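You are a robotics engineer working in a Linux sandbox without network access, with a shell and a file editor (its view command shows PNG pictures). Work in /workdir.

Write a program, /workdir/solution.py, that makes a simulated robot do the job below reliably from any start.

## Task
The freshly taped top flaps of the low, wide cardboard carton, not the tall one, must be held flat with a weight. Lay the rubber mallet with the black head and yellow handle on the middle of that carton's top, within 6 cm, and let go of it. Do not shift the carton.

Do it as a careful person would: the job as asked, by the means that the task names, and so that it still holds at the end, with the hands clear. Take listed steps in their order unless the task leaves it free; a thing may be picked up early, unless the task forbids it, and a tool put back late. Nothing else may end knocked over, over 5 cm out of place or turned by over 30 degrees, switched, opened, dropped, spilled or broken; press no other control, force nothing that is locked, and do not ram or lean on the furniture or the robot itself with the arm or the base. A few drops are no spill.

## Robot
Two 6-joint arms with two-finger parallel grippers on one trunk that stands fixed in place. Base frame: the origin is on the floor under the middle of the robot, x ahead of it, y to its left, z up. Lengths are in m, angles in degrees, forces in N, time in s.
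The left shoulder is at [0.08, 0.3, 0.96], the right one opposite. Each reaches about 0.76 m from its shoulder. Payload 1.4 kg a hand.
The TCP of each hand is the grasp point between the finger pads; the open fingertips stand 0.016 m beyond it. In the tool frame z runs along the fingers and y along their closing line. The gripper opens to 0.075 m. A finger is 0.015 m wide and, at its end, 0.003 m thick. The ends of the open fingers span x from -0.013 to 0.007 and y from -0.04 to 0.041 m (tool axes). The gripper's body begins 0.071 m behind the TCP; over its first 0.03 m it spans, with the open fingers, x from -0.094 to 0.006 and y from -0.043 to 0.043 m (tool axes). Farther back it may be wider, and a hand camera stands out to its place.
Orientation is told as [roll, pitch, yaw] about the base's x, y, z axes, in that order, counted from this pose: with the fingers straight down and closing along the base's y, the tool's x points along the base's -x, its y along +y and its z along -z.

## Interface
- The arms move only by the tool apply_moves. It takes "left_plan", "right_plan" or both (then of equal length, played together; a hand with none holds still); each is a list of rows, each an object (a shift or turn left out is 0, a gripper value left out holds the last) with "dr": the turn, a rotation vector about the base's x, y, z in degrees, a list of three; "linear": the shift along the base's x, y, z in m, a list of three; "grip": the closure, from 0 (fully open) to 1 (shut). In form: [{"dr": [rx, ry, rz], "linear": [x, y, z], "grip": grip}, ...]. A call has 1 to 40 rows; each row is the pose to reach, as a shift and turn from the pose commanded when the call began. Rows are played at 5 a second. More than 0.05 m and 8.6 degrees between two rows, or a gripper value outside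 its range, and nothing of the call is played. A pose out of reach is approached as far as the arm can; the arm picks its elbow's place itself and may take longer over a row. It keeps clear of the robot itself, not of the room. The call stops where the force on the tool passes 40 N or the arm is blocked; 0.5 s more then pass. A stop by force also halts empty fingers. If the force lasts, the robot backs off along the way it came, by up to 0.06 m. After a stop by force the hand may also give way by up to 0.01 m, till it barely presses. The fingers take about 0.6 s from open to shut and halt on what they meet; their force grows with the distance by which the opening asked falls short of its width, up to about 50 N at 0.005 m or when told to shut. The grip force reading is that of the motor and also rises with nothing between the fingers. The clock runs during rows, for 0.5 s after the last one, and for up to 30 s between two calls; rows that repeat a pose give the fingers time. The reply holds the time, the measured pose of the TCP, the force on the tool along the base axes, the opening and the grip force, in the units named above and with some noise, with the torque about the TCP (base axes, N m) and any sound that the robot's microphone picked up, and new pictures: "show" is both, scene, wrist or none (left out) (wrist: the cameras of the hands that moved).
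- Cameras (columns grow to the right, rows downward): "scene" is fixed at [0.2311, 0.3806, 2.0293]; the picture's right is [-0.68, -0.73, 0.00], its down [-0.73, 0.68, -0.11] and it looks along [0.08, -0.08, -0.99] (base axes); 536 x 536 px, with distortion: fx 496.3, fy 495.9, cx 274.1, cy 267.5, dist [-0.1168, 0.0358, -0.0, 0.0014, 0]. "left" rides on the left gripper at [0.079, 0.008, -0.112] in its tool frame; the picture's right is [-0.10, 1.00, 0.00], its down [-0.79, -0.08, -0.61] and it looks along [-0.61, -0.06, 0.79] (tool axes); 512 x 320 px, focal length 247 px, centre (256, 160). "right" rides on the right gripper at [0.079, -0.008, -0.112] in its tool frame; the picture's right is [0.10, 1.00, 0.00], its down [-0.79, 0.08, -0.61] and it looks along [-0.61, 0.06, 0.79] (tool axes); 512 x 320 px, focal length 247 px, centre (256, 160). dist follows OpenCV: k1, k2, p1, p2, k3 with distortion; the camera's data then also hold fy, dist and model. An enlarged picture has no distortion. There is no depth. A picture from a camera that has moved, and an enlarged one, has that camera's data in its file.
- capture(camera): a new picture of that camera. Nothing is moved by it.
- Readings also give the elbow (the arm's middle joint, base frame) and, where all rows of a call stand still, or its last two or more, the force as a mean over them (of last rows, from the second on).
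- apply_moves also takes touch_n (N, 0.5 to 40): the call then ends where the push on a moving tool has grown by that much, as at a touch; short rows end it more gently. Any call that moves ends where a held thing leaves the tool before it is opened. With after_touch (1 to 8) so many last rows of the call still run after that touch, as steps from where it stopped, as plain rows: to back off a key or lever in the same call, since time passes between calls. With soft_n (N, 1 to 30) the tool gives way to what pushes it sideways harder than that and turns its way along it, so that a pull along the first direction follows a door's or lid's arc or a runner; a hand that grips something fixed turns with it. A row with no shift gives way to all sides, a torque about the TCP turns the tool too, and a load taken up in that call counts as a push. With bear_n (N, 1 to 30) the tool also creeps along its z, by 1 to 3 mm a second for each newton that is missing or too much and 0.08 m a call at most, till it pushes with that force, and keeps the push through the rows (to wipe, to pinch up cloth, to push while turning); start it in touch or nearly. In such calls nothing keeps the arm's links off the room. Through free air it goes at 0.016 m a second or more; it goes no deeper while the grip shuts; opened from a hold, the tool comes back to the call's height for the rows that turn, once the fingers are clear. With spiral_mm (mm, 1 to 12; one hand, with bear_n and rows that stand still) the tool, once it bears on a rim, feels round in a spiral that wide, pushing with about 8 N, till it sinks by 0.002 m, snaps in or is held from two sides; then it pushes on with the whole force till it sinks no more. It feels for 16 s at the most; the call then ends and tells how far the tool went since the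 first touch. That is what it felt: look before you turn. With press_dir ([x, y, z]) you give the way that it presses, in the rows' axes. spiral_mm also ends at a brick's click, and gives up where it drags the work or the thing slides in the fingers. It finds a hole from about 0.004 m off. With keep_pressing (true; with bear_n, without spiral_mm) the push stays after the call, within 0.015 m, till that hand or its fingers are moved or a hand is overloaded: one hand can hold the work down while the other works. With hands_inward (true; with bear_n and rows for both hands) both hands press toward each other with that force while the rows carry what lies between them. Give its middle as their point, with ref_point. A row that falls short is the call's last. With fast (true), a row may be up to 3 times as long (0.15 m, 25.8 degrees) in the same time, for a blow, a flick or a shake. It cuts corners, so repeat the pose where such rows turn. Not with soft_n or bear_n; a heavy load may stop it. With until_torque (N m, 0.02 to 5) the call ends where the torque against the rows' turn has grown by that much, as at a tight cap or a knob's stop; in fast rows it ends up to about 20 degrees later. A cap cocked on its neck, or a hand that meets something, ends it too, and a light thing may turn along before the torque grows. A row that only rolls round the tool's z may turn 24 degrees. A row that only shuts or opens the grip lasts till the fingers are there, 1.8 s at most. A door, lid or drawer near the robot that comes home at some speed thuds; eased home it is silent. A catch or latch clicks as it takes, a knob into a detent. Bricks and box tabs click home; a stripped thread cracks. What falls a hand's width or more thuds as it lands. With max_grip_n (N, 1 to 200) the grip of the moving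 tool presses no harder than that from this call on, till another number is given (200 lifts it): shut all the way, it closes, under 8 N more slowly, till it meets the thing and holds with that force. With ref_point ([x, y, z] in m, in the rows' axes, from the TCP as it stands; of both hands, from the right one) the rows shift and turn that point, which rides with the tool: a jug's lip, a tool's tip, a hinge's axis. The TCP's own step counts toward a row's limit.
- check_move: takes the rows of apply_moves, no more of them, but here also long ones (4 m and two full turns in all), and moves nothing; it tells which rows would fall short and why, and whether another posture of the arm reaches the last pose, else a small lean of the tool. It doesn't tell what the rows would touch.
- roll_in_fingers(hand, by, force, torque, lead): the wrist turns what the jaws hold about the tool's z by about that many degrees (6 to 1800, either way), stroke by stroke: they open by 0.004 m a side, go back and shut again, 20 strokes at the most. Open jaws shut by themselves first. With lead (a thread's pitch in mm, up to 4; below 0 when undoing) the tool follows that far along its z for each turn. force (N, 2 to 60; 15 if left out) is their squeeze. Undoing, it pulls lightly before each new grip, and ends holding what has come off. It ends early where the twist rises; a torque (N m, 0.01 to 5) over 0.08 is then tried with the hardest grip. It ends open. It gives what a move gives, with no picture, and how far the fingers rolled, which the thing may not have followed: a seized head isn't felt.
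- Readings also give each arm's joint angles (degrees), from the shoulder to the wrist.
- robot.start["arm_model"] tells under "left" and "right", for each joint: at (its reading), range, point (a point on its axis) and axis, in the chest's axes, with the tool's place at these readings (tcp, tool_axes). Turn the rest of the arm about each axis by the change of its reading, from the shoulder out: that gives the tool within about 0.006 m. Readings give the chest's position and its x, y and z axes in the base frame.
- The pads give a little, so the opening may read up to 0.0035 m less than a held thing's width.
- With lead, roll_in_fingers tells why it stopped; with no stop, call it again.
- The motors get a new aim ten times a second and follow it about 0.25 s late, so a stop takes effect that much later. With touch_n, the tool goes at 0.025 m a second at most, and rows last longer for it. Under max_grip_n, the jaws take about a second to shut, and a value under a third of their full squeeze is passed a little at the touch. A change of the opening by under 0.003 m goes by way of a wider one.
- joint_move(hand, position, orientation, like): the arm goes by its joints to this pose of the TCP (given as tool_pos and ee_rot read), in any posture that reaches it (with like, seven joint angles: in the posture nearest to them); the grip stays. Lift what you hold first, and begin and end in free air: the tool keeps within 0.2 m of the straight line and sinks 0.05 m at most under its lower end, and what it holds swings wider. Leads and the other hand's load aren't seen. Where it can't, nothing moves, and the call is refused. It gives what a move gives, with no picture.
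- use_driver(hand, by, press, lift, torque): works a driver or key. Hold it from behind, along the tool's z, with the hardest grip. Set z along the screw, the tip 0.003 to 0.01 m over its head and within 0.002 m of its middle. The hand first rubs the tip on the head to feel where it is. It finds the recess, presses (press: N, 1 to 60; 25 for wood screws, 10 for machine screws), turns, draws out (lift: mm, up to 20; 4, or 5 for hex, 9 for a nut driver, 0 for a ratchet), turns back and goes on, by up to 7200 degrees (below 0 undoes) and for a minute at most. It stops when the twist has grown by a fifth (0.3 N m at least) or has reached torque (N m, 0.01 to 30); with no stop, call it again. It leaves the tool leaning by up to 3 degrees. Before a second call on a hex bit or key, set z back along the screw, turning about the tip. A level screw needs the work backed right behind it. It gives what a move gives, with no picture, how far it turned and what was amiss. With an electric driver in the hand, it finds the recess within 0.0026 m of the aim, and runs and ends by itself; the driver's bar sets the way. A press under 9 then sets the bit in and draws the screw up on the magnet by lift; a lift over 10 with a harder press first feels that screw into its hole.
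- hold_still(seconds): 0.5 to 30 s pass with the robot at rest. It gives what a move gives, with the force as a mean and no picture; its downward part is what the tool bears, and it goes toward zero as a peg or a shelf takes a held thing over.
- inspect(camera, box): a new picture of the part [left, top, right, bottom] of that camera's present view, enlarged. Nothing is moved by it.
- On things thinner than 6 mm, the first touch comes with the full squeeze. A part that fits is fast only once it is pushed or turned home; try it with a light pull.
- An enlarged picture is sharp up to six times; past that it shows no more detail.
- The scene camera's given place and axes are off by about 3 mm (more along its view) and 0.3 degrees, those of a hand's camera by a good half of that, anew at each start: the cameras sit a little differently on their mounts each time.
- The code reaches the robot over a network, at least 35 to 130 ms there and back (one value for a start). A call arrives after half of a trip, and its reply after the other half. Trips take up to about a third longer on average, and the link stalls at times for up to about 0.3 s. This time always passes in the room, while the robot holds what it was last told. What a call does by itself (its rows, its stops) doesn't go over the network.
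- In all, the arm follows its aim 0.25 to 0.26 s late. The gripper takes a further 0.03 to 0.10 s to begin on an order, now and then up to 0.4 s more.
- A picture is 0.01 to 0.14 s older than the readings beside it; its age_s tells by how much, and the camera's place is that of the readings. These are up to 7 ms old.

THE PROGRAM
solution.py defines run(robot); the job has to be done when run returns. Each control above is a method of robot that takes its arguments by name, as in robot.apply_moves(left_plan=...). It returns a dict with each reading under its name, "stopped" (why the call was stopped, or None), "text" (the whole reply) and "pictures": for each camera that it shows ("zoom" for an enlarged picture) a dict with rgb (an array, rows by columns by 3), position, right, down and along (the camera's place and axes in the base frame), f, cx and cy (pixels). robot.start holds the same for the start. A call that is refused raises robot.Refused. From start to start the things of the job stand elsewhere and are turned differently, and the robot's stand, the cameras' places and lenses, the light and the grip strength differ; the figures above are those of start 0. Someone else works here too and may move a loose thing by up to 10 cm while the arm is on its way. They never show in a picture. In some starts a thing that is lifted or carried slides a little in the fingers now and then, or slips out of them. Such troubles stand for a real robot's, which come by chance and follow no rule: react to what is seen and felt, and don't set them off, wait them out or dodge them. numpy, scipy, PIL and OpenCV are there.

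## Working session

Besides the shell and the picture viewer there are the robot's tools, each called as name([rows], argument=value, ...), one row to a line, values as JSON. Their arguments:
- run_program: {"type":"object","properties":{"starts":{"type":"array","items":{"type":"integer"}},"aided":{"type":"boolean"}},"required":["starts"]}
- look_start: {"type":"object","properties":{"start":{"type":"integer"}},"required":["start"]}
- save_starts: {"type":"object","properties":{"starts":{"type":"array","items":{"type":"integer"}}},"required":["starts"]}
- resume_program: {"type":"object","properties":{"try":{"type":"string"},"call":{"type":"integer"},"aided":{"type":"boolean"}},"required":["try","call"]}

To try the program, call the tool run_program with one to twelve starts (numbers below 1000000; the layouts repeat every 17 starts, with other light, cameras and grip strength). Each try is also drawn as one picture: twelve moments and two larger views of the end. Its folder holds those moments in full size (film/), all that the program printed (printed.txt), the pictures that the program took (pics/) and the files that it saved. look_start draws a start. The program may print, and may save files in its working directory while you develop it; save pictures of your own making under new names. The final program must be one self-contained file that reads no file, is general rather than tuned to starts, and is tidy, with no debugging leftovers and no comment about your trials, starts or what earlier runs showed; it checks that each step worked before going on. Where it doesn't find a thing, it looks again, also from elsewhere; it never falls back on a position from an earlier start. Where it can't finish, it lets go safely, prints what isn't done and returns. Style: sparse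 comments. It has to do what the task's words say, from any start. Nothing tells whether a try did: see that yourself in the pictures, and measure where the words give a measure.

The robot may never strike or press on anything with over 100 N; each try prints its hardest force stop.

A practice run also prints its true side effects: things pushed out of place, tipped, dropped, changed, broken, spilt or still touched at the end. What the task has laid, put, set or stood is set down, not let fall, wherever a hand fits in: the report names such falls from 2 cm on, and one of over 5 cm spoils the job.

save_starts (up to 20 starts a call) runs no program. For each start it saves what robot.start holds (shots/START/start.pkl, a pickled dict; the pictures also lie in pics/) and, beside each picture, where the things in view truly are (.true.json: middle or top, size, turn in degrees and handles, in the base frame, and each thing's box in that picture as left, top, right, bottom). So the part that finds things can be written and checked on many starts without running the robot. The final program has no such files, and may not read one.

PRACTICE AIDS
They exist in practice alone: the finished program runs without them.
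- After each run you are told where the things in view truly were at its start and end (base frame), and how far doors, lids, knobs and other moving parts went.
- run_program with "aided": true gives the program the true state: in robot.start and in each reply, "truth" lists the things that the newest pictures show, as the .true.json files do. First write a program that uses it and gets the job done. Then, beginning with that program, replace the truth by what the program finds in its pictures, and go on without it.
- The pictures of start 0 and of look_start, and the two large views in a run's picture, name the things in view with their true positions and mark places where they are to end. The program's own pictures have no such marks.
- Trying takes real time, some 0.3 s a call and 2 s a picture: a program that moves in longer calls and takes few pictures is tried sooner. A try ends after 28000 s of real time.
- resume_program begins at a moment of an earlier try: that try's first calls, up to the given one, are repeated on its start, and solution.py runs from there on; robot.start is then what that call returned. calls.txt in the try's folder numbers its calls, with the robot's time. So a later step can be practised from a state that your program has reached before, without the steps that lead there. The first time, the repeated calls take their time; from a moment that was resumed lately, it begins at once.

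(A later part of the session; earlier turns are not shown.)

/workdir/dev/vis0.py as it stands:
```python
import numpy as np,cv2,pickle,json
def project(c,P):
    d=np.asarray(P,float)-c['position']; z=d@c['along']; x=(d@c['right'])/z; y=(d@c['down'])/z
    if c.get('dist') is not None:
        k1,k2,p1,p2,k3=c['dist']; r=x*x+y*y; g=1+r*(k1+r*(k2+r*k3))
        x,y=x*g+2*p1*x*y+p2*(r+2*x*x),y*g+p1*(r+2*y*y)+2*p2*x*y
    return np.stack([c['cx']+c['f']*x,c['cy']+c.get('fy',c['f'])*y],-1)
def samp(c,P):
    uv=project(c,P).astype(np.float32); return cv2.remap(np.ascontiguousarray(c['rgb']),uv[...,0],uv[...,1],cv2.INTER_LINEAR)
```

```bash
cd /workdir; cat > dev/t4.py <<'E'
import sys; sys.path.insert(0,'dev')
from vis0 import *
rows=[]
for st in (0,1,8,10,13,14):
    d=pickle.load(open(f'shots/{st}/start.pkl','rb')); im=d['pictures']['scene']['rgb']
    L=np.log(cv2.GaussianBlur(im.astype(np.float32),(0,0),0.7)+8); L-=np.median(L.reshape(-1,3),0)
    r,g,b=L.transpose(2,0,1); F=[2*g-r-b,r-g,g-b,L.mean(2)]
    F=[f-np.median(f) for f in F]
    o=[im[:,:,::-1]]+[cv2.applyColorMap(np.clip(128+f*k,0,255).astype(np.uint8),cv2.COLORMAP_TURBO) for f,k in zip(F,(128*1.2,400,400,80))]
    rows.append(np.hstack([cv2.resize(x,(300,300),interpolation=cv2.INTER_AREA) for x in o]))
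cv2.imwrite('v.png',np.vstack(rows))
E
python3 dev/t4.py
```

```text
(no output)
```

View /workdir/v.png

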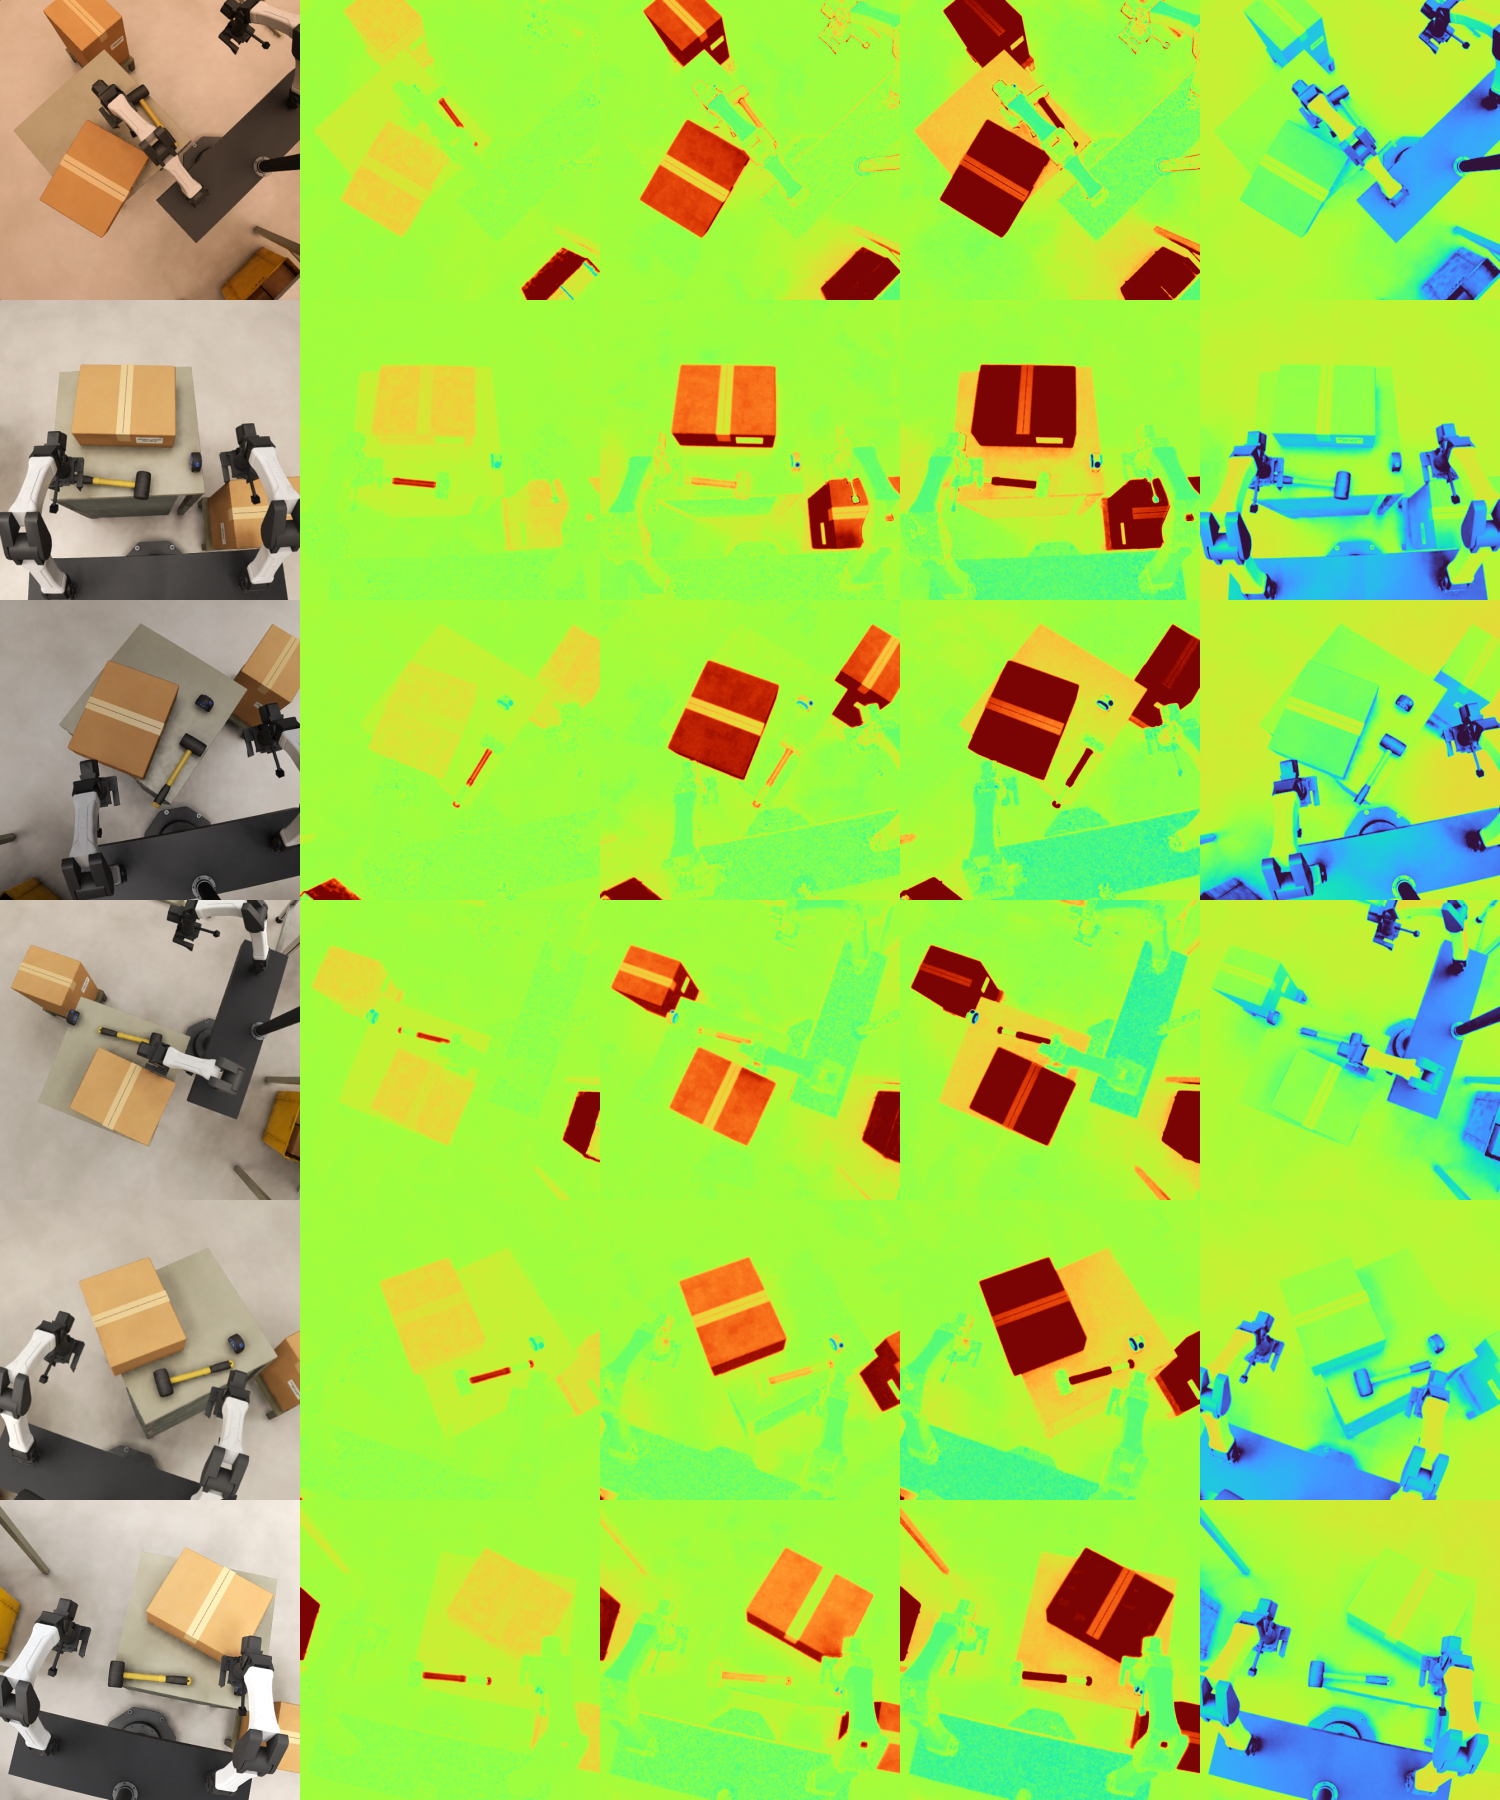

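save_starts(starts=[17,18,19,20,21,22,23,24,25,26,27,28,29,30,31,32,33,34,35,36])

```text
shots/17: start.pkl, pics/000_scene.true.json, pics/000_right.true.json, pics/000_left.true.json
shots/18: start.pkl, pics/000_scene.true.json, pics/000_right.true.json, pics/000_left.true.json
shots/19: start.pkl, pics/000_scene.true.json, pics/000_right.true.json, pics/000_left.true.json
shots/20: start.pkl, pics/000_scene.true.json, pics/000_right.true.json, pics/000_left.true.json
shots/21: start.pkl, pics/000_scene.true.json, pics/000_right.true.json, pics/000_left.true.json
shots/22: start.pkl, pics/000_scene.true.json, pics/000_right.true.json, pics/000_left.true.json
shots/23: start.pkl, pics/000_scene.true.json, pics/000_right.true.json, pics/000_left.true.json
shots/24: start.pkl, pics/000_scene.true.json, pics/000_right.true.json, pics/000_left.true.json
shots/25: start.pkl, pics/000_scene.true.json, pics/000_right.true.json, pics/000_left.true.json
shots/26: start.pkl, pics/000_scene.true.json, pics/000_right.true.json, pics/000_left.true.json
shots/27: start.pkl, pics/000_scene.true.json, pics/000_right.true.json, pics/000_left.true.json
shots/28: start.pkl, pics/000_scene.true.json, pics/000_right.true.json, pics/000_left.true.json
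shots/29: start.pkl, pics/000_scene.true.json, pics/000_right.true.json, pics/000_left.true.json
shots/30: start.pkl, pics/000_scene.true.json, pics/000_right.true.json, pics/000_left.true.json
shots/31: start.pkl, pics/000_scene.true.json, pics/000_right.true.json, pics/000_left.true.json
shots/32: start.pkl, pics/000_scene.true.json, pics/000_right.true.json, pics/000_left.true.json
shots/33: start.pkl, pics/000_scene.true.json, pics/000_right.true.json, pics/000_left.true.json
shots/34: start.pkl, pics/000_scene.true.json, pics/000_right.true.json, pics/000_left.true.json
shots/35: start.pkl, pics/000_scene.true.json, pics/000_right.true.json, pics/000_left.true.json
shots/36: start.pkl, pics/000_scene.true.json, pics/000_right.true.json, pics/000_left.true.json
```

save_starts(starts=[37,38,39,40,41,42,43,44,45,46,47,48,49,50,51,52,53,54,55,56])

```text
shots/37: start.pkl, pics/000_scene.true.json, pics/000_right.true.json, pics/000_left.true.json
shots/38: start.pkl, pics/000_scene.true.json, pics/000_right.true.json, pics/000_left.true.json
shots/39: start.pkl, pics/000_scene.true.json, pics/000_right.true.json, pics/000_left.true.json
shots/40: start.pkl, pics/000_scene.true.json, pics/000_right.true.json, pics/000_left.true.json
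shots/41: start.pkl, pics/000_scene.true.json, pics/000_right.true.json, pics/000_left.true.json
shots/42: start.pkl, pics/000_scene.true.json, pics/000_right.true.json, pics/000_left.true.json
shots/43: start.pkl, pics/000_scene.true.json, pics/000_right.true.json, pics/000_left.true.json
shots/44: start.pkl, pics/000_scene.true.json, pics/000_right.true.json, pics/000_left.true.json
shots/45: start.pkl, pics/000_scene.true.json, pics/000_right.true.json, pics/000_left.true.json
shots/46: start.pkl, pics/000_scene.true.json, pics/000_right.true.json, pics/000_left.true.json
shots/47: start.pkl, pics/000_scene.true.json, pics/000_right.true.json, pics/000_left.true.json
shots/48: start.pkl, pics/000_scene.true.json, pics/000_right.true.json, pics/000_left.true.json
shots/49: start.pkl, pics/000_scene.true.json, pics/000_right.true.json, pics/000_left.true.json
shots/50: start.pkl, pics/000_scene.true.json, pics/000_right.true.json, pics/000_left.true.json
shots/51: start.pkl, pics/000_scene.true.json, pics/000_right.true.json, pics/000_left.true.json
shots/52: start.pkl, pics/000_scene.true.json, pics/000_right.true.json, pics/000_left.true.json
shots/53: start.pkl, pics/000_scene.true.json, pics/000_right.true.json, pics/000_left.true.json
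shots/54: start.pkl, pics/000_scene.true.json, pics/000_right.true.json, pics/000_left.true.json
shots/55: start.pkl, pics/000_scene.true.json, pics/000_right.true.json, pics/000_left.true.json
shots/56: start.pkl, pics/000_scene.true.json, pics/000_right.true.json, pics/000_left.true.json
```

```bash
cd /workdir; python3 - <<E
import cv2,numpy as np,pickle,json
ims=[]
for s in range(17,57):
    d=pickle.load(open(f'/workdir/shots/{s}/start.pkl','rb'))
    im=cv2.resize(np.array(d['pictures']['scene']['rgb'])[:,:,::-1].copy(),(230,230),interpolation=cv2.INTER_AREA)
    cv2.putText(im,str(s),(5,20),0,.7,(0,0,255),2); ims.append(im)
    T=lambda s:[(t['centre'][:2],t['yaw']) for t in json.load(open(f'shots/{s}/pics/000_scene.true.json'))['things']][:2]
    if T(s)!=T(s%17): print(s,T(s),T(s%17))
cv2.imwrite('v.png',np.vstack([np.hstack(ims[i:i+8]) for i in range(0,40,8)]))
E
```

```text
19 [([0.477, 0.304], -166.0), ([0.472, 0.588], -180.0)] [([0.477, 0.304], -166.0), ([0.472, 0.582], -179.0)]
```

View /workdir/v.png

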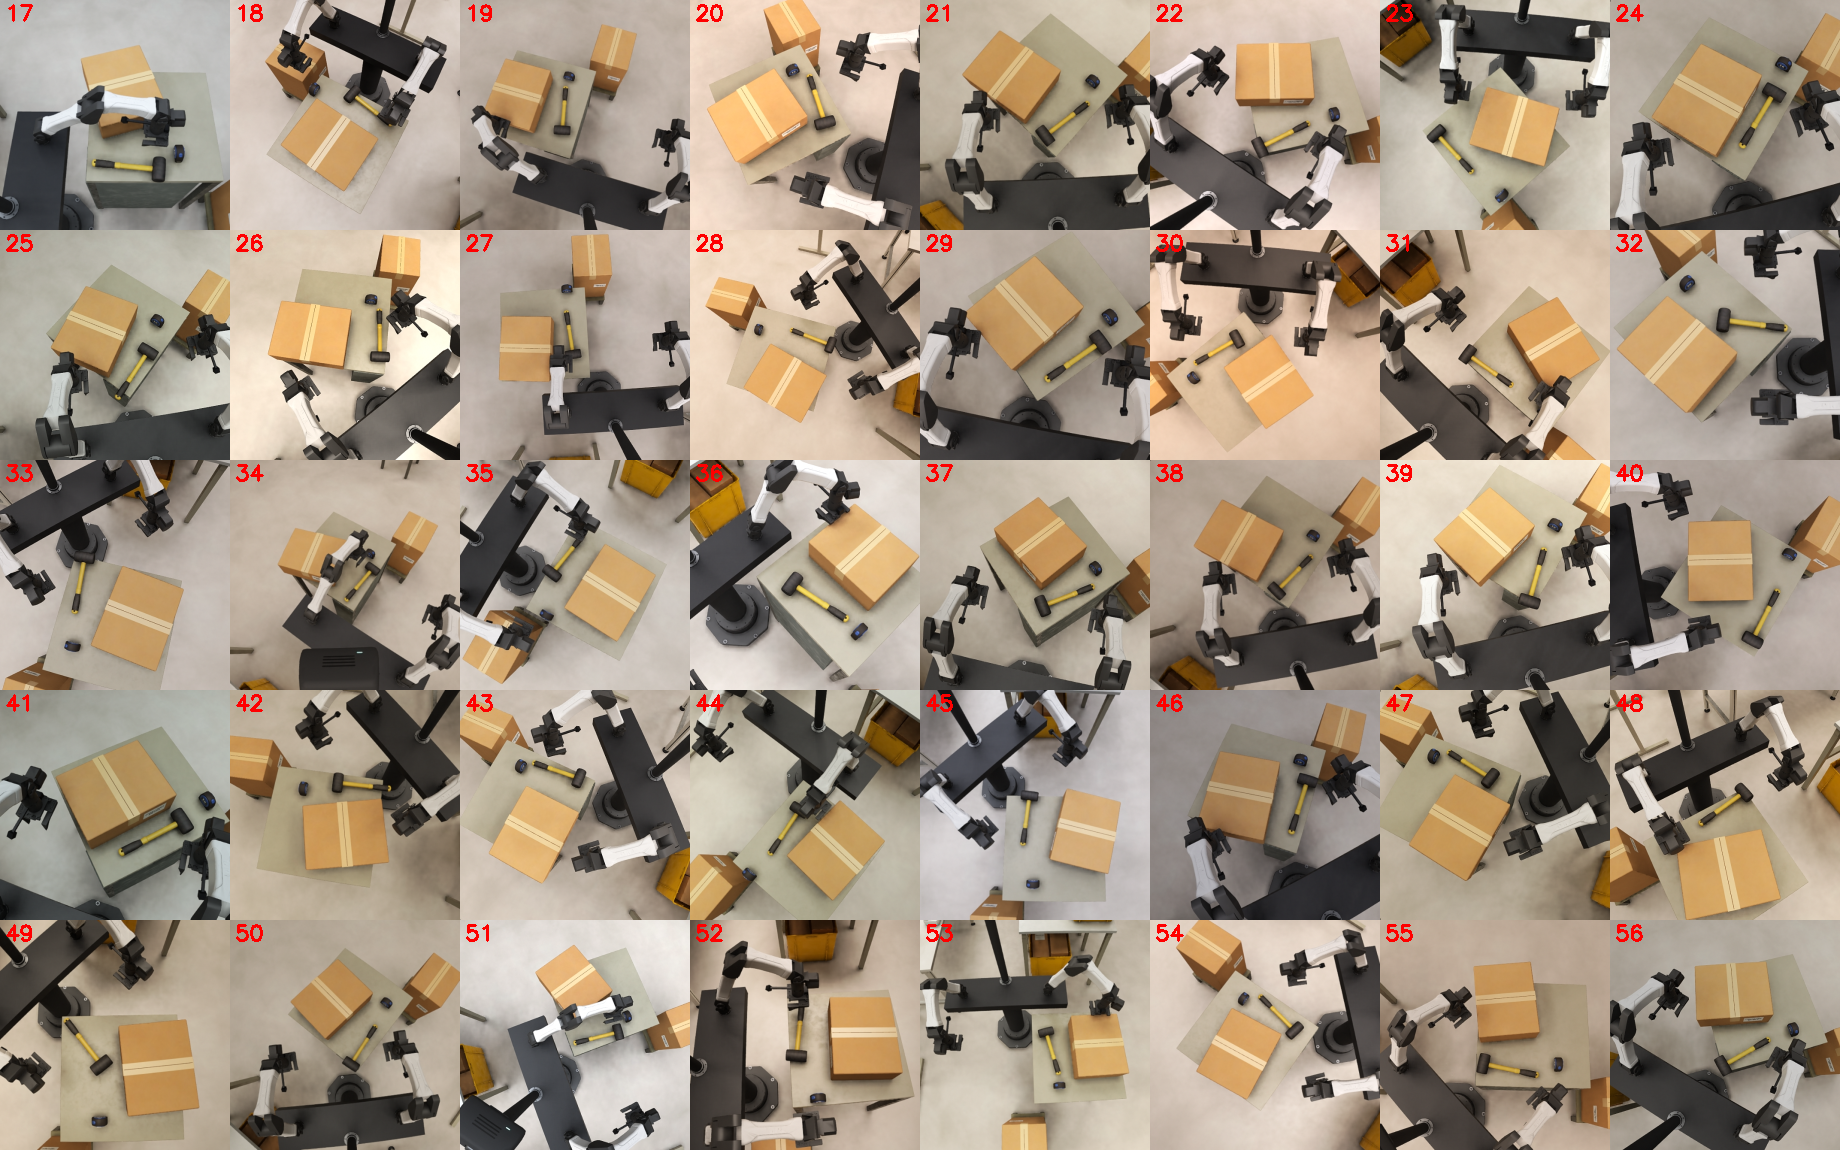

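```bash
mkdir -p /workdir/src; cd /workdir; cat > src/a_head.py <<'E'
"""Lay the rubber mallet on the middle of the low carton's top.

Poses are 4 x 4 matrices in the base frame. The mallet's frame lies on the surface that it
rests on, under its middle, with x toward the head. The carton's frame is its top's middle.
"""
from types import SimpleNamespace

import cv2
import numpy as np
from scipy.spatial.transform import Rotation

CARTON = np.array([0.38, 0.30, 0.137])
HEAD = np.array([0.131, 0.0, 0.029])
HEAD_RADIUS, HEAD_HALF = 0.029, 0.0505
SHAFT_RADIUS, GRIP_RADIUS = 0.0115, 0.016
SHAFT_FROM, SHAFT_TO, TAIL = -0.059, 0.102, -0.16
BALANCE = 0.08
SLOPE = 0.061
UP = np.array([0.0, 0.0, 1.0])


# ---------------------------------------------------------------- geometry

def unit(v):
    return v / np.maximum(np.linalg.norm(v, axis=-1, keepdims=True), 1e-9)


def frame(place=(0.0, 0.0, 0.0), turn=(0.0, 0.0, 0.0)):
    place, turn = np.broadcast_arrays(np.asarray(place, float), np.asarray(turn, float))
    pose = np.zeros(place.shape[:-1] + (4, 4))
    spin = Rotation.from_rotvec(turn.reshape(-1, 3).copy()).as_matrix()
    pose[..., :3, :3] = spin.reshape(place.shape[:-1] + (3, 3))
    pose[..., :3, 3], pose[..., 3, 3] = place, 1.0
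    return pose


def carry(pose, points):
    return points @ np.swapaxes(pose[..., :3, :3], -1, -2) + pose[..., None, :3, 3]


def spot(pose, point):
    return pose[..., :3, :3] @ np.asarray(point, float) + pose[..., :3, 3]


def moved(pose, shift=(0.0, 0.0, 0.0), turn=(0.0, 0.0, 0.0), pivot=None):
    pivot = pose[..., :3, 3] if pivot is None else pivot
    return frame(pivot + np.asarray(shift), turn) @ frame(-pivot) @ pose


def difference(start, end):
    spin = end[..., :3, :3] @ np.swapaxes(start[..., :3, :3], -1, -2)
    return end[..., :3, 3] - start[..., :3, 3], Rotation.from_matrix(spin).as_rotvec()


def heading(pose):
    return np.arctan2(pose[..., 1, 0], pose[..., 0, 0])


def on_handle(s):
    s = np.asarray(s, float)
    return np.stack([s, 0 * s, HEAD[2] + SLOPE * (s - HEAD[0])], -1)


def grid(*axes):
    return np.stack(np.meshgrid(*axes, indexing="ij"), -1).reshape(-1, len(axes))

E
cat > src/b_vision.py <<'E'

# ---------------------------------------------------------------- vision

class View:
    """A picture with its camera and its colour maps."""

    def __init__(self, picture, white=None):
        self.data = picture
        self.place = np.asarray(picture["position"], float)
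        self.axes = np.array([picture["right"], picture["down"], picture["along"]], float)
        self.rgb = cv2.GaussianBlur(np.asarray(picture["rgb"], np.float32), (0, 0), 0.7)
        self.size = np.array(self.rgb.shape[1::-1])
        log = np.log(self.rgb + 8)
        if white is None:
            flat = log.reshape(-1, 3)[::7]
            light = flat.sum(1)
            flat = flat[light >= np.percentile(light, 40)]
            tint = flat[:, 0] - flat[:, 2]
            white = np.median(flat[tint <= np.percentile(tint, 60)], 0)
        self.white = white
        r, g, b = np.moveaxis(log - white, -1, 0)
        self.yellow, self.red, self.olive = 2 * g - r - b, r - g, g - b
        self.light = (r + g + b) / 3

    def project(self, points):
        local = (points - self.place) @ self.axes.T
        depth = np.maximum(local[..., 2], 0.01)
        x, y = local[..., 0] / depth, local[..., 1] / depth
        if self.data.get("dist") is not None:
            k1, k2, p1, p2, k3 = self.data["dist"]
            r = np.minimum(x * x + y * y, 1.5)
            gain = 1 + r * (k1 + r * (k2 + r * k3))
            x, y = (x * gain + 2 * p1 * x * y + p2 * (r + 2 * x * x),
                    y * gain + 2 * p2 * x * y + p1 * (r + 2 * y * y))
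        f = self.data["f"]
        return np.stack([self.data["cx"] - 0.5 + f * x,
                         self.data["cy"] - 0.5 + self.data.get("fy", f) * y], -1)

    def holds(self, pixels, border=1):
        return ((pixels >= border) & (pixels <= self.size - 1 - border)).all(-1)

    def read(self, image, pixels):
        flat = np.clip(pixels, -9, 9999).reshape(-1, pixels.shape[-2], 2).astype(np.float32)
        values = cv2.remap(image.astype(np.float32), flat, None, cv2.INTER_LINEAR)
        return values.reshape(pixels.shape[:-1])

    def at(self, image, points):
        return self.read(image, self.project(points))

    def paint(self, parts, grow=0):
        """The mask of the convex hulls of these point sets."""
        mask = np.zeros(self.light.shape, np.uint8)
        for part in parts:
            pixels = np.clip(self.project(part), -3000, 3000).round().astype(np.int32)
            cv2.fillConvexPoly(mask, cv2.convexHull(pixels), 1)
        return cv2.dilate(mask, np.ones((2 * grow + 1,) * 2, np.uint8))


def ramp(values, low, high):
    return np.clip((values - low) / (high - low), 0, 1)


def level_grid(height, cell):
    x, y = np.meshgrid(np.arange(0.0, 1.2, cell), np.arange(-1.0, 1.0, cell))
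    return np.stack([x, y, np.full_like(x, height)], -1)


def match(view, images, template, height, cell, radius, angles, count):
    """The best level poses of a template (one weight map an image) at this height."""
    ground = level_grid(height, cell)
    planes = [view.at(image, ground) for image in images]
    steps = np.arange(-round(radius / cell), round(radius / cell) + 1) * cell
    x, y = np.meshgrid(steps, steps)
    scores = []
    for a in angles:
        weights = template(x * np.cos(a) + y * np.sin(a), y * np.cos(a) - x * np.sin(a))
        scores.append(sum(cv2.filter2D(p, -1, w.astype(np.float32), borderType=cv2.BORDER_CONSTANT)
                          for p, w in zip(planes, weights)))
    best, which = np.max(scores, 0), np.argmax(scores, 0)
    found = []
    for _ in range(count):
        index = np.unravel_index(best.argmax(), best.shape)
        found.append((float(best[index]), frame(ground[index], UP * angles[which[index]])))
        best[np.linalg.norm(ground - ground[index], axis=-1) < radius / 3] = -9
    return found


def share(region):
    return region / max(region.sum(), 1)


def find_edges(view, image, pixels, normals, reach):
    """How far along each normal the image falls most steeply, and by how much."""
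    steps = np.arange(-reach - 1.5, reach + 1.6, 0.5)
    profile = view.read(image, pixels[:, None] + steps[:, None] * normals[:, None])
    fall, steps = profile[:, :-4] - profile[:, 4:], steps[2:-2]
    k = (fall * (1 - 0.4 * (steps / reach) ** 2))[:, 1:-1].argmax(1) + 1
    a, b, c = (fall[np.arange(len(k)), k + i] for i in (-1, 0, 1))
    fine = np.clip((a - c) / np.minimum(a - 2 * b + c, -1e-6) / 4, -0.25, 0.25)
    return steps[k] + fine, b


def fit_pose(view, pose, measure, prior, pivot, sigma, reaches):
    """Fit a model's edges to the picture; sigma is the prior's spread in shift and turn."""
    sigma = np.asarray(sigma, float)
    change = frame(-pivot) @ pose @ np.linalg.inv(prior) @ frame(pivot)
    state = np.concatenate(difference(np.eye(4), change))

    def posed(v):
        return moved(prior, v[..., :3], v[..., 3:], pivot)

    miss, spread = np.zeros(0), sigma
    for reach in reaches:
        points, normals, offsets, weights = measure(posed(state), reach)
        if len(points) < 10:
            break
        goal = (view.project(carry(posed(state), points)) * normals).sum(-1) + offsets
        for _ in range(4):
            trials = state + np.vstack([np.zeros(6), 1e-4 * np.eye(6)])
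            along = (view.project(carry(posed(trials), points)) * normals).sum(-1)
            miss, slope = goal - along[0], (along[1:] - along[0]).T / 1e-4
            trust = weights / (1 + (miss / max(reach / 3, 0.8)) ** 2) ** 2 / 4
            normal = slope.T @ (slope * trust[:, None]) + np.diag(sigma ** -2)
            state = state + np.linalg.solve(normal, slope.T @ (trust * miss) - state / sigma ** 2)
        spread = np.sqrt(np.diag(np.linalg.inv(normal)))
        miss = np.where(weights > 0.3, np.abs(miss), 9.0)
    return posed(state), miss, spread


def mallet_parts():
    ring = np.linspace(0, 2 * np.pi, 24, endpoint=False)
    c, s = np.cos(ring), np.sin(ring)

    def tube(stations):
        return np.vstack([on_handle(x) + r * np.stack([0 * c, c, s], -1) for x, r in stations])

    head = np.vstack([HEAD + np.stack([r * c, 0 * c + y * side, r * s], -1) for side in (1, -1)
                      for y, r in ((0.02, HEAD_RADIUS), (0.046, 0.0275), (HEAD_HALF, 0.025))])
    shaft = tube([(SHAFT_FROM, SHAFT_RADIUS), (SHAFT_TO, SHAFT_RADIUS)])
    grip = tube([(-0.144, GRIP_RADIUS), (-0.088, GRIP_RADIUS), (SHAFT_FROM, 0.012)])
    return head, shaft, grip


def head_gap(points):
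    d = points - HEAD
    out = np.hypot(d[..., 0], d[..., 2]) - HEAD_RADIUS, np.abs(d[..., 1]) - HEAD_HALF
    return np.hypot(*np.maximum(out, 0)) + np.minimum(np.maximum(*out), 0)


def handle_gap(points):
    s = np.clip(points[..., 0], TAIL + GRIP_RADIUS, SHAFT_TO)
    radius = np.interp(s, [-0.088, -0.03], [GRIP_RADIUS, SHAFT_RADIUS])
    return np.linalg.norm(points - on_handle(s), axis=-1) - radius


def behind(view, pose, points, gap):
    eye = spot(np.linalg.inv(pose), view.place)
    rays = unit(eye - points)[:, None] * np.arange(0.004, 0.2, 0.004)[:, None]
    return (gap(points[:, None] + rays) < -0.001).any(1)


def mallet_edges(view, pose, reach, hidden):
    """Outline points of the mallet, their normals, and the edges that lie beside them."""
    found = []
    grey = view.rgb.mean(-1)
    images = -np.sqrt(grey + 4), 0.5 * (view.yellow + view.olive), -np.sqrt(grey + 4)
    others = handle_gap, head_gap, head_gap
    for part, image, other, firm in zip(mallet_parts(), images, others, (1.2, 0.3, 1.2)):
        pixels = view.project(carry(pose, part))
        hull = cv2.convexHull(pixels.astype(np.float32), returnPoints=False)[:, 0]
        a, b = hull, np.roll(hull, -1)
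        ends = np.cumsum(np.linalg.norm(pixels[b] - pixels[a], axis=1))
        marks = np.linspace(0, ends[-1], 90, endpoint=False)
        k = np.searchsorted(ends, marks, "right")
        t = (ends[k] - marks) / np.diff(ends, prepend=0)[k]
        points = part[b[k]] + t[:, None] * (part[a[k]] - part[b[k]])
        normals = unit(pixels[b[k]] - pixels[a[k]])[:, ::-1] * [1, -1]
        pixels = view.project(carry(pose, points))
        keep = view.holds(pixels, reach + 3) & ~behind(view, pose, points, other)
        keep &= (points[:, 0] > -0.14) & ((other(points) > 0.002) | (other is head_gap))
        keep &= view.read(hidden, pixels) < 0.1
        if keep.any():
            offsets, fall = find_edges(view, image, pixels[keep], normals[keep], reach)
            found.append((points[keep], normals[keep], offsets, ramp(fall, 0.2 * firm, firm)))
    return [np.concatenate(x) for x in zip(*found)] or [np.zeros(0)] * 4


def mallet_likeness(view, poses, hidden):
    """For each pose: how yellow its shaft is against the sides, and how dark its head."""
    stations = on_handle(np.linspace(SHAFT_FROM + 0.006, SHAFT_TO - 0.006, 24))
    head = HEAD + grid([-0.014, 0.014], [-0.038, -0.02, 0.02, 0.038], [-0.012, 0.012])
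    stations = stations[~behind(view, poses[0], stations + UP * 0.004, head_gap)]
    if not len(stations):
        return np.zeros(len(poses)), np.zeros(len(poses))
    shaft = carry(poses, stations)
    side = unit(np.cross(poses[:, None, :3, 0], shaft - view.place))

    def mean(image, points):
        pixels = view.project(points)
        seen = view.holds(pixels) & (view.read(hidden, pixels) < 0.5)
        return (view.read(image, pixels) * seen).sum(1) / np.maximum(seen.sum(1), 4)

    yellow = ramp(view.yellow, 0.35, 0.6)
    inner = mean(yellow, np.concatenate([shaft + k * side for k in (-0.006, 0, 0.006)], 1))
    outer = mean(yellow, np.concatenate([shaft + k * side for k in (-0.019, 0.019)], 1))
    return inner - outer, mean(ramp(-view.light, 0.5, 0.9), carry(poses, head))


def fit_mallet(view, guess, prior, pivot, sigma, reaches, hidden=None):
    hidden = np.zeros_like(view.light) if hidden is None else hidden
    pose, miss, spread = fit_pose(view, guess, lambda p, r: mallet_edges(view, p, r, hidden),
                                  prior, pivot, sigma, reaches)
    shaft, head = mallet_likeness(view, pose[None], hidden)
    agree = float((miss < 1.5).sum() / max(len(miss), 40))
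    sure = shaft[0] > 0.6 and head[0] > 0.7 and agree > 0.45
    return SimpleNamespace(pose=pose, sure=sure, agree=agree, spread=spread, like=(shaft[0], head[0]))


def mallet_template(s, t):
    t = np.abs(t)
    along = (s > SHAFT_FROM) & (s < SHAFT_TO)
    head = (np.abs(s - HEAD[0]) < 0.024) & (t < 0.045)
    grip = (s > -0.14) & (s < SHAFT_FROM) & (t < 0.012)
    beside = (s > TAIL) & (s < SHAFT_TO - 0.01) & (t > 0.022) & (t < 0.045)
    yellow = share(along & (t < 0.01)) - share(along & beside) - 0.5 * share(head | grip)
    return yellow, 0.3 * share(head) + 0.15 * share(grip) - 0.15 * share(beside)


def find_mallet(view, height):
    images = ramp(view.yellow, 0.35, 0.6), ramp(-view.light, 0.5, 0.9)
    fits = []
    for score, pose in match(view, images, mallet_template, height + HEAD[2], 0.006, 0.18,
                             np.radians(np.arange(0, 360, 6)), 2):
        if score > 0.5:
            pose = moved(pose, -UP * HEAD[2])
            fits.append(fit_mallet(view, pose, pose, pose[:3, 3], [0.05, 0.05, 0.1, 1e-3, 1e-3, 0.2],
                                   (7, 5, 3, 2, 2)))
    return max((f for f in fits if f.sure), key=lambda f: f.agree, default=None)


def carton_corners(grow=0.0):
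    half = CARTON[:2] / 2 + grow
    return grid([-half[0], half[0]], [-half[1], half[1]], [-CARTON[2], 0.0])


def carton_edges(view, pose, reach):
    """Points of the top's rim, their normals, and the edges that lie beside them."""
    eye = spot(np.linalg.inv(pose), view.place)
    card = ramp(view.red, 0.08, 0.14) * ramp(view.light, -1.4, -1.1)
    found = []
    for out in np.array([[1, 0, 0], [-1, 0, 0], [0, 1, 0], [0, -1, 0]], float):
        along = np.cross(UP, out) * CARTON / 2
        points = out * CARTON / 2 + np.linspace(-0.92, 0.92, 40)[:, None] * along
        pixels = view.project(carry(pose, points))
        normals = unit(view.project(carry(pose, points + 0.01 * along)) - pixels)[:, ::-1] * [1, -1]
        outward = view.project(carry(pose, points + 0.01 * out)) - pixels
        normals *= np.sign((normals * outward).sum(1))[:, None]
        wall = (eye - points[0]) @ out > 0.06
        image = view.light * card - 2 * (1 - card) if wall else 2 * np.minimum(view.red, 0.4)
        offsets, fall = find_edges(view, image, pixels, normals, reach)
        edge = pixels + offsets[:, None] * normals
        keep = view.holds(pixels, reach + 3) & (view.read(card, edge - 3 * normals) > 0.5)
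        keep &= view.read(view.light, edge + 3 * normals) > -1.6
        found.append((points, normals, offsets, keep * ramp(fall, 0.03, 0.12)))
    return [np.concatenate(x) for x in zip(*found)]


def fit_carton(view, guess, lift):
    pose, miss, spread = fit_pose(view, guess, lambda p, r: carton_edges(view, p, r), guess,
                                  guess[:3, 3], [0.05, 0.05, lift, 1e-3, 1e-3, 0.2], (12, 8, 5, 3, 2))
    sides = (miss < 1.2).reshape(4, -1).mean(1)
    top = carry(pose, grid(np.linspace(-0.17, 0.17, 14), np.linspace(-0.13, 0.13, 10), [0.0]))
    pixels = view.project(top)
    red, bright = view.read(view.red, pixels), view.read(view.light, pixels) > -0.9
    filled = (red > 0.04)[view.holds(pixels) & bright].mean() if bright.any() else 0.0
    sure = (sides > 0.25).sum() >= 3 and sides.mean() > 0.4 and filled > 0.7
    return SimpleNamespace(pose=pose, sure=sure, agree=sides.mean(), sides=sides, filled=filled)


def carton_template(s, t):
    s, t = np.abs(s), np.abs(t)
    top = (s < CARTON[0] / 2) & (t < CARTON[1] / 2)
    rim = (s < CARTON[0] / 2 + 0.03) & (t < CARTON[1] / 2 + 0.03) & ~top
    tape = top & (s < 0.02)
    return share(top & (s > 0.03)) - 0.5 * share(rim) - 0.3 * share(tape),


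def find_carton(view, height, lift=0.05):
    """The carton whose top has the low one's size at about this height."""
    card = (view.red > 0.16) & (view.yellow < 0.5) & (view.light > -1.2)
    if card.sum() < 500:
        return None
    top = np.percentile(view.light[card], 70)
    image = ramp(view.red, 0.13, 0.2) * ramp(view.light, top - 0.4, top - 0.2) * (view.yellow < 0.5)
    fits = [fit_carton(view, pose, lift) for score, pose in match(
        view, [image], carton_template, height, 0.008, 0.29, np.radians(np.arange(0, 180, 3)), 3)
        if score > 0.3]
    fits = [f for f in fits if f.sure and abs(f.pose[2, 3] - height) < 0.06]
    return max(fits, key=lambda f: f.agree, default=None)

E
cat > dev/lib.py <<'E'
import glob,pickle,json,time,sys
for f in sorted(glob.glob('/workdir/src/*.py')): exec(compile(open(f).read(),f,'exec'))
np.set_printoptions(precision=3,suppress=True,linewidth=200)
def load(s):
    d=pickle.load(open(f'/workdir/shots/{s}/start.pkl','rb'))
    T={t['name']:t for t in json.load(open(f'/workdir/shots/{s}/pics/000_scene.true.json'))['things']}
    return d,T
def pic(path):
    c=json.load(open(path[:-4]+'.json')); c['rgb']=cv2.imread(path)[:,:,::-1]; return c
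def tpose(t,z): return frame([*t['centre'][:2],z],UP*np.radians(t['yaw']))
def draw(view,im,parts,col,k=1):
    for p in parts:
        px=(view.project(p)+0.5)*k-0.5
        cv2.polylines(im,[cv2.convexHull((np.clip(px,-3000,3000)*16).astype(np.int32))],True,col,1,cv2.LINE_AA,4)
def tile(ims,n):
    ims=list(ims); 
    while len(ims)%n: ims.append(ims[0]*0)
    return np.vstack([np.hstack(ims[i:i+n]) for i in range(0,len(ims),n)])
E
cat > dev/t5.py <<'E'
exec(open('dev/lib.py').read())
for s in range(57):
    d,T=load(s); v=View(d['pictures']['scene']); t=time.time()
    m=find_mallet(v,0.81); t1=time.time(); c=find_carton(v,(m.pose[2,3] if m else 0.81)+0.137); t2=time.time()
    o=f'{s:2d} {t1-t:.1f} {t2-t1:.1f} '
    if m:
        e=difference(tpose(T['rubber mallet'],0.79),m.pose); o+=f'M {np.round(e[0]*1000)} {np.degrees(e[1][2]):.1f} ag {m.agree:.2f} {np.round(m.like,2)}'
    else: o+='M none'
    if c:
        e=difference(tpose(T['carton'],0.927),c.pose); o+=f'  C {np.round(e[0]*1000)} {(np.degrees(e[1][2])+90)%180-90:.1f} {c.sides} {c.filled:.2f}'
    else: o+=' C none'
    print(o)
E
python3 dev/t5.py
```

```text
 0 1.2 0.4 M [-3. -4. -7.] 0.5 ag 0.78 [0.9 1. ]  C [-5. -5. -1.] 0.1 [1.    0.95  0.375 0.85 ] 1.00
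 1 1.1 0.4 M [  5.   3. -12.] 0.1 ag 0.86 [0.99 1.  ]  C [1. 1. 0.] 0.0 [1.   1.   0.85 0.85] 1.00
 2 1.2 0.5 M [10.  5.  7.] -0.3 ag 0.98 [1.   0.99]  C [10.  6.  2.] 0.1 [1.    0.375 0.85  0.85 ] 0.92
 3 1.2 0.5 M [ -8.   6. -20.] 0.3 ag 0.93 [0.9 1. ]  C [-10.  -0.  13.] 0.1 [1.    0.925 0.875 0.   ] 1.00
 4 1.2 0.5 M [  2.  -5. -10.] 0.2 ag 0.94 [0.99 1.  ]  C [-4.  0. -2.] 0.1 [1.    1.    0.875 0.225] 1.00
 5 1.1 0.4 M [  5.   1. -11.] 0.4 ag 0.95 [0.99 1.  ]  C [ 4. -0. -4.] -0.5 [1.    1.    0.9   0.975] 1.00
 6 1.1 0.4 M [3. 6. 3.] 0.5 ag 0.92 [0.75 0.9 ]  C [ 3.  9. 12.] 0.5 [0.925 1.    0.4   0.875] 0.86
 7 1.0 0.2 M [ 0.  1. -1.] -0.0 ag 0.98 [1.   0.99] C none
 8 0.9 0.4 M [  3.  -1. -10.] -0.3 ag 0.98 [0.76 1.  ]  C [-7. -3. 10.] -0.5 [0.825 1.    0.925 0.9  ] 1.00
 9 1.0 0.5 M [ 3.  3. 15.] -0.2 ag 0.98 [0.99 1.  ]  C [-1. -1.  0.] 0.1 [1.   1.   0.85 0.85] 1.00
10 0.9 0.4 M [ 4. -1. 24.] -0.5 ag 0.77 [0.9 1. ]  C [ 4. -6.  5.] -0.6 [1.    1.    0.875 0.85 ] 1.00
11 0.9 0.4 M [  4.  -0. -24.] 0.3 ag 0.96 [0.98 1.  ]  C [-2. -2.  6.] 0.1 [1.    1.    0.7   0.875] 1.00
12 0.9 0.3 M [ 4.  1. -5.] -0.4 ag 0.98 [0.98 1.  ]  C [ 4. -0. -4.] -0.3 [0.975 1.    0.6   0.85 ] 0.96
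13 0.9 0.4 M [-9. -5. 18.] -0.0 ag 0.98 [1. 1.]  C [-3. -3. -7.] -0.0 [1.    1.    0.875 0.85 ] 1.00
14 0.9 0.3 M [ 6. -1.  6.] -0.2 ag 0.98 [1. 1.]  C [5. 0. 3.] -0.7 [1.    0.65  0.725 0.85 ] 0.86
15 0.9 0.4 M [-2. -5. -3.] 0.0 ag 0.96 [0.92 0.96]  C [-2. -4. -3.] -0.3 [1.   1.   0.85 0.85] 1.00
16 0.9 0.4 M [ -3.   1. -12.] -0.2 ag 0.95 [0.83 1.  ]  C [-11.   3.   8.] 0.2 [0.9   1.    0.875 0.25 ] 1.00
17 0.9 0.3 M [ 2.  1. 10.] -0.2 ag 0.98 [1. 1.]  C [5. 3. 1.] -0.2 [1.    0.425 0.375 0.75 ] 0.77
18 0.9 0.4 M [-4.  3.  0.] 0.1 ag 0.79 [0.76 1.  ]  C [-4.  4. -2.] 0.1 [1.   1.   0.85 0.85] 0.86
19 1.0 0.4 M [ 0. -4. 15.] -0.2 ag 1.00 [1. 1.]  C [-10. -19.  22.] 0.2 [1.    0.425 0.775 0.05 ] 1.00
20 1.1 0.5 M [-2.  2.  2.] 0.1 ag 0.95 [1. 1.]  C [-27.  21.   1.] 0.1 [0.925 0.925 0.925 0.   ] 0.85
21 1.1 0.5 M [  5.  -1. -12.] -0.2 ag 0.94 [1. 1.]  C [-26.  -9.  46.] -0.1 [0.975 0.875 0.525 0.85 ] 1.00
22 1.0 0.5 M [ 2. -5. 16.] 0.7 ag 0.97 [0.99 1.  ]  C [ 2. -3.  0.] -0.2 [1.   1.   0.85 0.85] 1.00
23 0.9 0.4 M [ 3. -3. -4.] 0.5 ag 0.97 [0.98 0.98]  C [ 3. -4. -4.] 0.3 [1.   1.   0.85 0.85] 1.00
24 0.9 0.4 M [ 5. -3.  4.] 0.2 ag 0.98 [1. 1.]  C [-4. -4. 15.] 0.2 [0.875 1.    0.1   0.875] 1.00
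25 1.0 0.4 M [-2. -2.  3.] -0.4 ag 0.97 [0.97 1.  ]  C [-36.  -6.  45.] -0.5 [0.5   0.975 0.85  0.875] 1.00
26 0.9 0.4 M [  1.  -1. -10.] 0.3 ag 0.93 [1. 1.]  C [-6. -1.  3.] 0.5 [1.    1.    0.775 0.9  ] 1.00
27 0.9 0.4 M [-8. -2. 26.] -0.2 ag 0.89 [0.99 1.  ]  C [-8. -4.  4.] -0.2 [1.   1.   0.7  0.85] 1.00
28 0.9 0.4 M [ 7.  1. 20.] 0.6 ag 0.97 [0.93 1.  ]  C [1. 1. 6.] 0.7 [1.   1.   0.85 0.85] 0.99
29 1.1 0.4 M [-3.  0.  7.] -0.3 ag 0.98 [1. 1.]  C [-2. -1.  6.] -0.4 [0.925 1.    0.525 0.85 ] 1.00
30 0.9 0.3 M [ 4. -4.  2.] 0.0 ag 0.95 [1. 1.]  C [ 2. -2.  9.] 0.3 [1.   1.   0.85 0.85] 0.87
31 1.0 0.4 M [-3.  0. -9.] -0.1 ag 0.98 [0.86 1.  ]  C [-4.  1. -7.] -0.4 [1.   0.65 0.75 0.85] 0.93
32 0.9 0.4 M [-1.  5. 10.] 0.1 ag 0.98 [1. 1.]  C [ 1.  1. -3.] -0.4 [1.   1.   0.85 0.85] 1.00
33 0.9 0.4 M [-0. -3.  2.] 0.3 ag 0.94 [0.9 1. ]  C [-4. -1. -4.] 0.8 [1.   1.   0.85 0.85] 1.00
34 1.0 0.3 M [ 5. -2.  1.] -0.3 ag 0.97 [0.98 1.  ]  C [10. -1. -6.] -0.1 [1.    0.025 0.625 0.85 ] 0.94
35 1.1 0.4 M [-4.  7. 18.] 0.4 ag 0.94 [1. 1.]  C [-8.  5.  7.] 0.0 [1.   1.   0.85 0.85] 1.00
36 1.0 0.3 M [-9.  3.  5.] -0.1 ag 0.98 [0.99 0.94]  C [-5.  2.  4.] 0.2 [0.825 0.175 0.825 0.875] 1.00
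37 0.9 0.4 M [-7. -8. 18.] 0.2 ag 1.00 [0.97 1.  ]  C [-1. -7. -4.] -0.0 [1.    0.975 0.85  0.9  ] 1.00
38 0.9 0.4 M [ -5.  -5. -19.] -0.1 ag 0.93 [1. 1.]  C [-22.  -9.  24.] -0.1 [1.    0.9   0.65  0.875] 1.00
39 0.9 0.3 M [-1. -4.  5.] 0.2 ag 0.97 [1. 1.]  C [-12.  -4.  14.] -0.4 [0.85  1.    0.3   0.875] 0.89
40 1.1 0.5 M [-1. -5.  8.] 0.4 ag 0.98 [1.   0.91]  C [-1. -9.  3.] 0.1 [1.   1.   0.85 0.85] 1.00
41 1.0 0.4 M [-1.  2. -1.] 0.4 ag 0.96 [0.9 1. ]  C [-5.  3.  2.] -0.0 [1.    1.    0.875 0.725] 1.00
42 0.9 0.4 M [-11.  -4.   5.] 0.1 ag 0.94 [1. 1.]  C [-10.  -6.  -4.] -0.3 [0.9  1.   0.85 0.85] 1.00
43 1.0 0.3 M [ 5. -1. 18.] 0.3 ag 1.00 [1.   0.99]  C [-5. -1.  4.] 0.5 [1.  1.  0.9 0. ] 1.00
44 0.9 0.4 M [3. 2. 4.] -0.0 ag 0.87 [0.96 0.88]  C [3. 0. 2.] -0.3 [1.   1.   0.85 0.85] 0.99
45 0.9 0.4 M [ 7. -5. 10.] 0.5 ag 0.98 [0.81 0.96]  C [ 4. -7.  9.] 0.4 [1.    1.    0.775 0.875] 1.00
46 0.9 0.4 M [-2.  1.  0.] -0.4 ag 0.94 [0.99 1.  ]  C [-9.  0. 11.] -0.2 [0.025 1.    0.925 0.8  ] 1.00
47 0.9 0.4 M [ 2. -4.  2.] -0.4 ag 0.93 [1. 1.]  C [ 1. -1.  6.] 0.0 [1.    1.    0.675 0.85 ] 1.00
48 1.0 0.4 M [ 8. -1. -4.] -0.4 ag 0.98 [0.99 1.  ]  C [ 8. -1. -2.] -0.3 [1.  0.9 0.8 0.7] 0.87
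49 0.9 0.4 M [  5.  -3. -20.] 0.0 ag 0.95 [0.88 1.  ]  C [ 5. -3.  0.] -0.2 [1.   1.   0.85 0.85] 0.94
50 0.9 0.4 M [ 8. -4. 16.] 0.2 ag 0.98 [0.95 1.  ]  C [ 3. -0. 10.] 0.5 [1.    1.    0.825 0.875] 1.00
51 0.9 0.4 M [-4. -4.  2.] 0.2 ag 0.98 [0.97 1.  ]  C [-2. -3. -6.] 0.1 [1.    0.425 0.45  0.875] 0.96
52 0.9 0.4 M [  6.   9. -29.] -0.1 ag 0.94 [0.9  0.95]  C [ 5. -3. -5.] -0.4 [1.    0.975 0.575 0.875] 0.86
53 0.9 0.4 M [3. 4. 8.] -0.3 ag 0.97 [0.99 1.  ]  C [ 17. -15.  39.] 0.0 [0.85  0.775 0.85  0.05 ] 1.00
54 0.9 0.4 M [ 4. -1. 14.] -0.1 ag 0.98 [0.91 1.  ]  C [ 0. -1.  4.] 0.0 [1.   1.   0.85 0.85] 1.00
55 0.9 0.4 M [-6.  2.  5.] 0.1 ag 0.98 [1. 1.]  C [-5.  3. -6.] -0.1 [1.    1.    0.825 0.85 ] 1.00
56 0.9 0.4 M [ 3.  1. 12.] 0.8 ag 0.97 [1. 1.]  C [ 2.  3. -3.] -0.2 [1.   1.   0.85 0.85] 1.00
```

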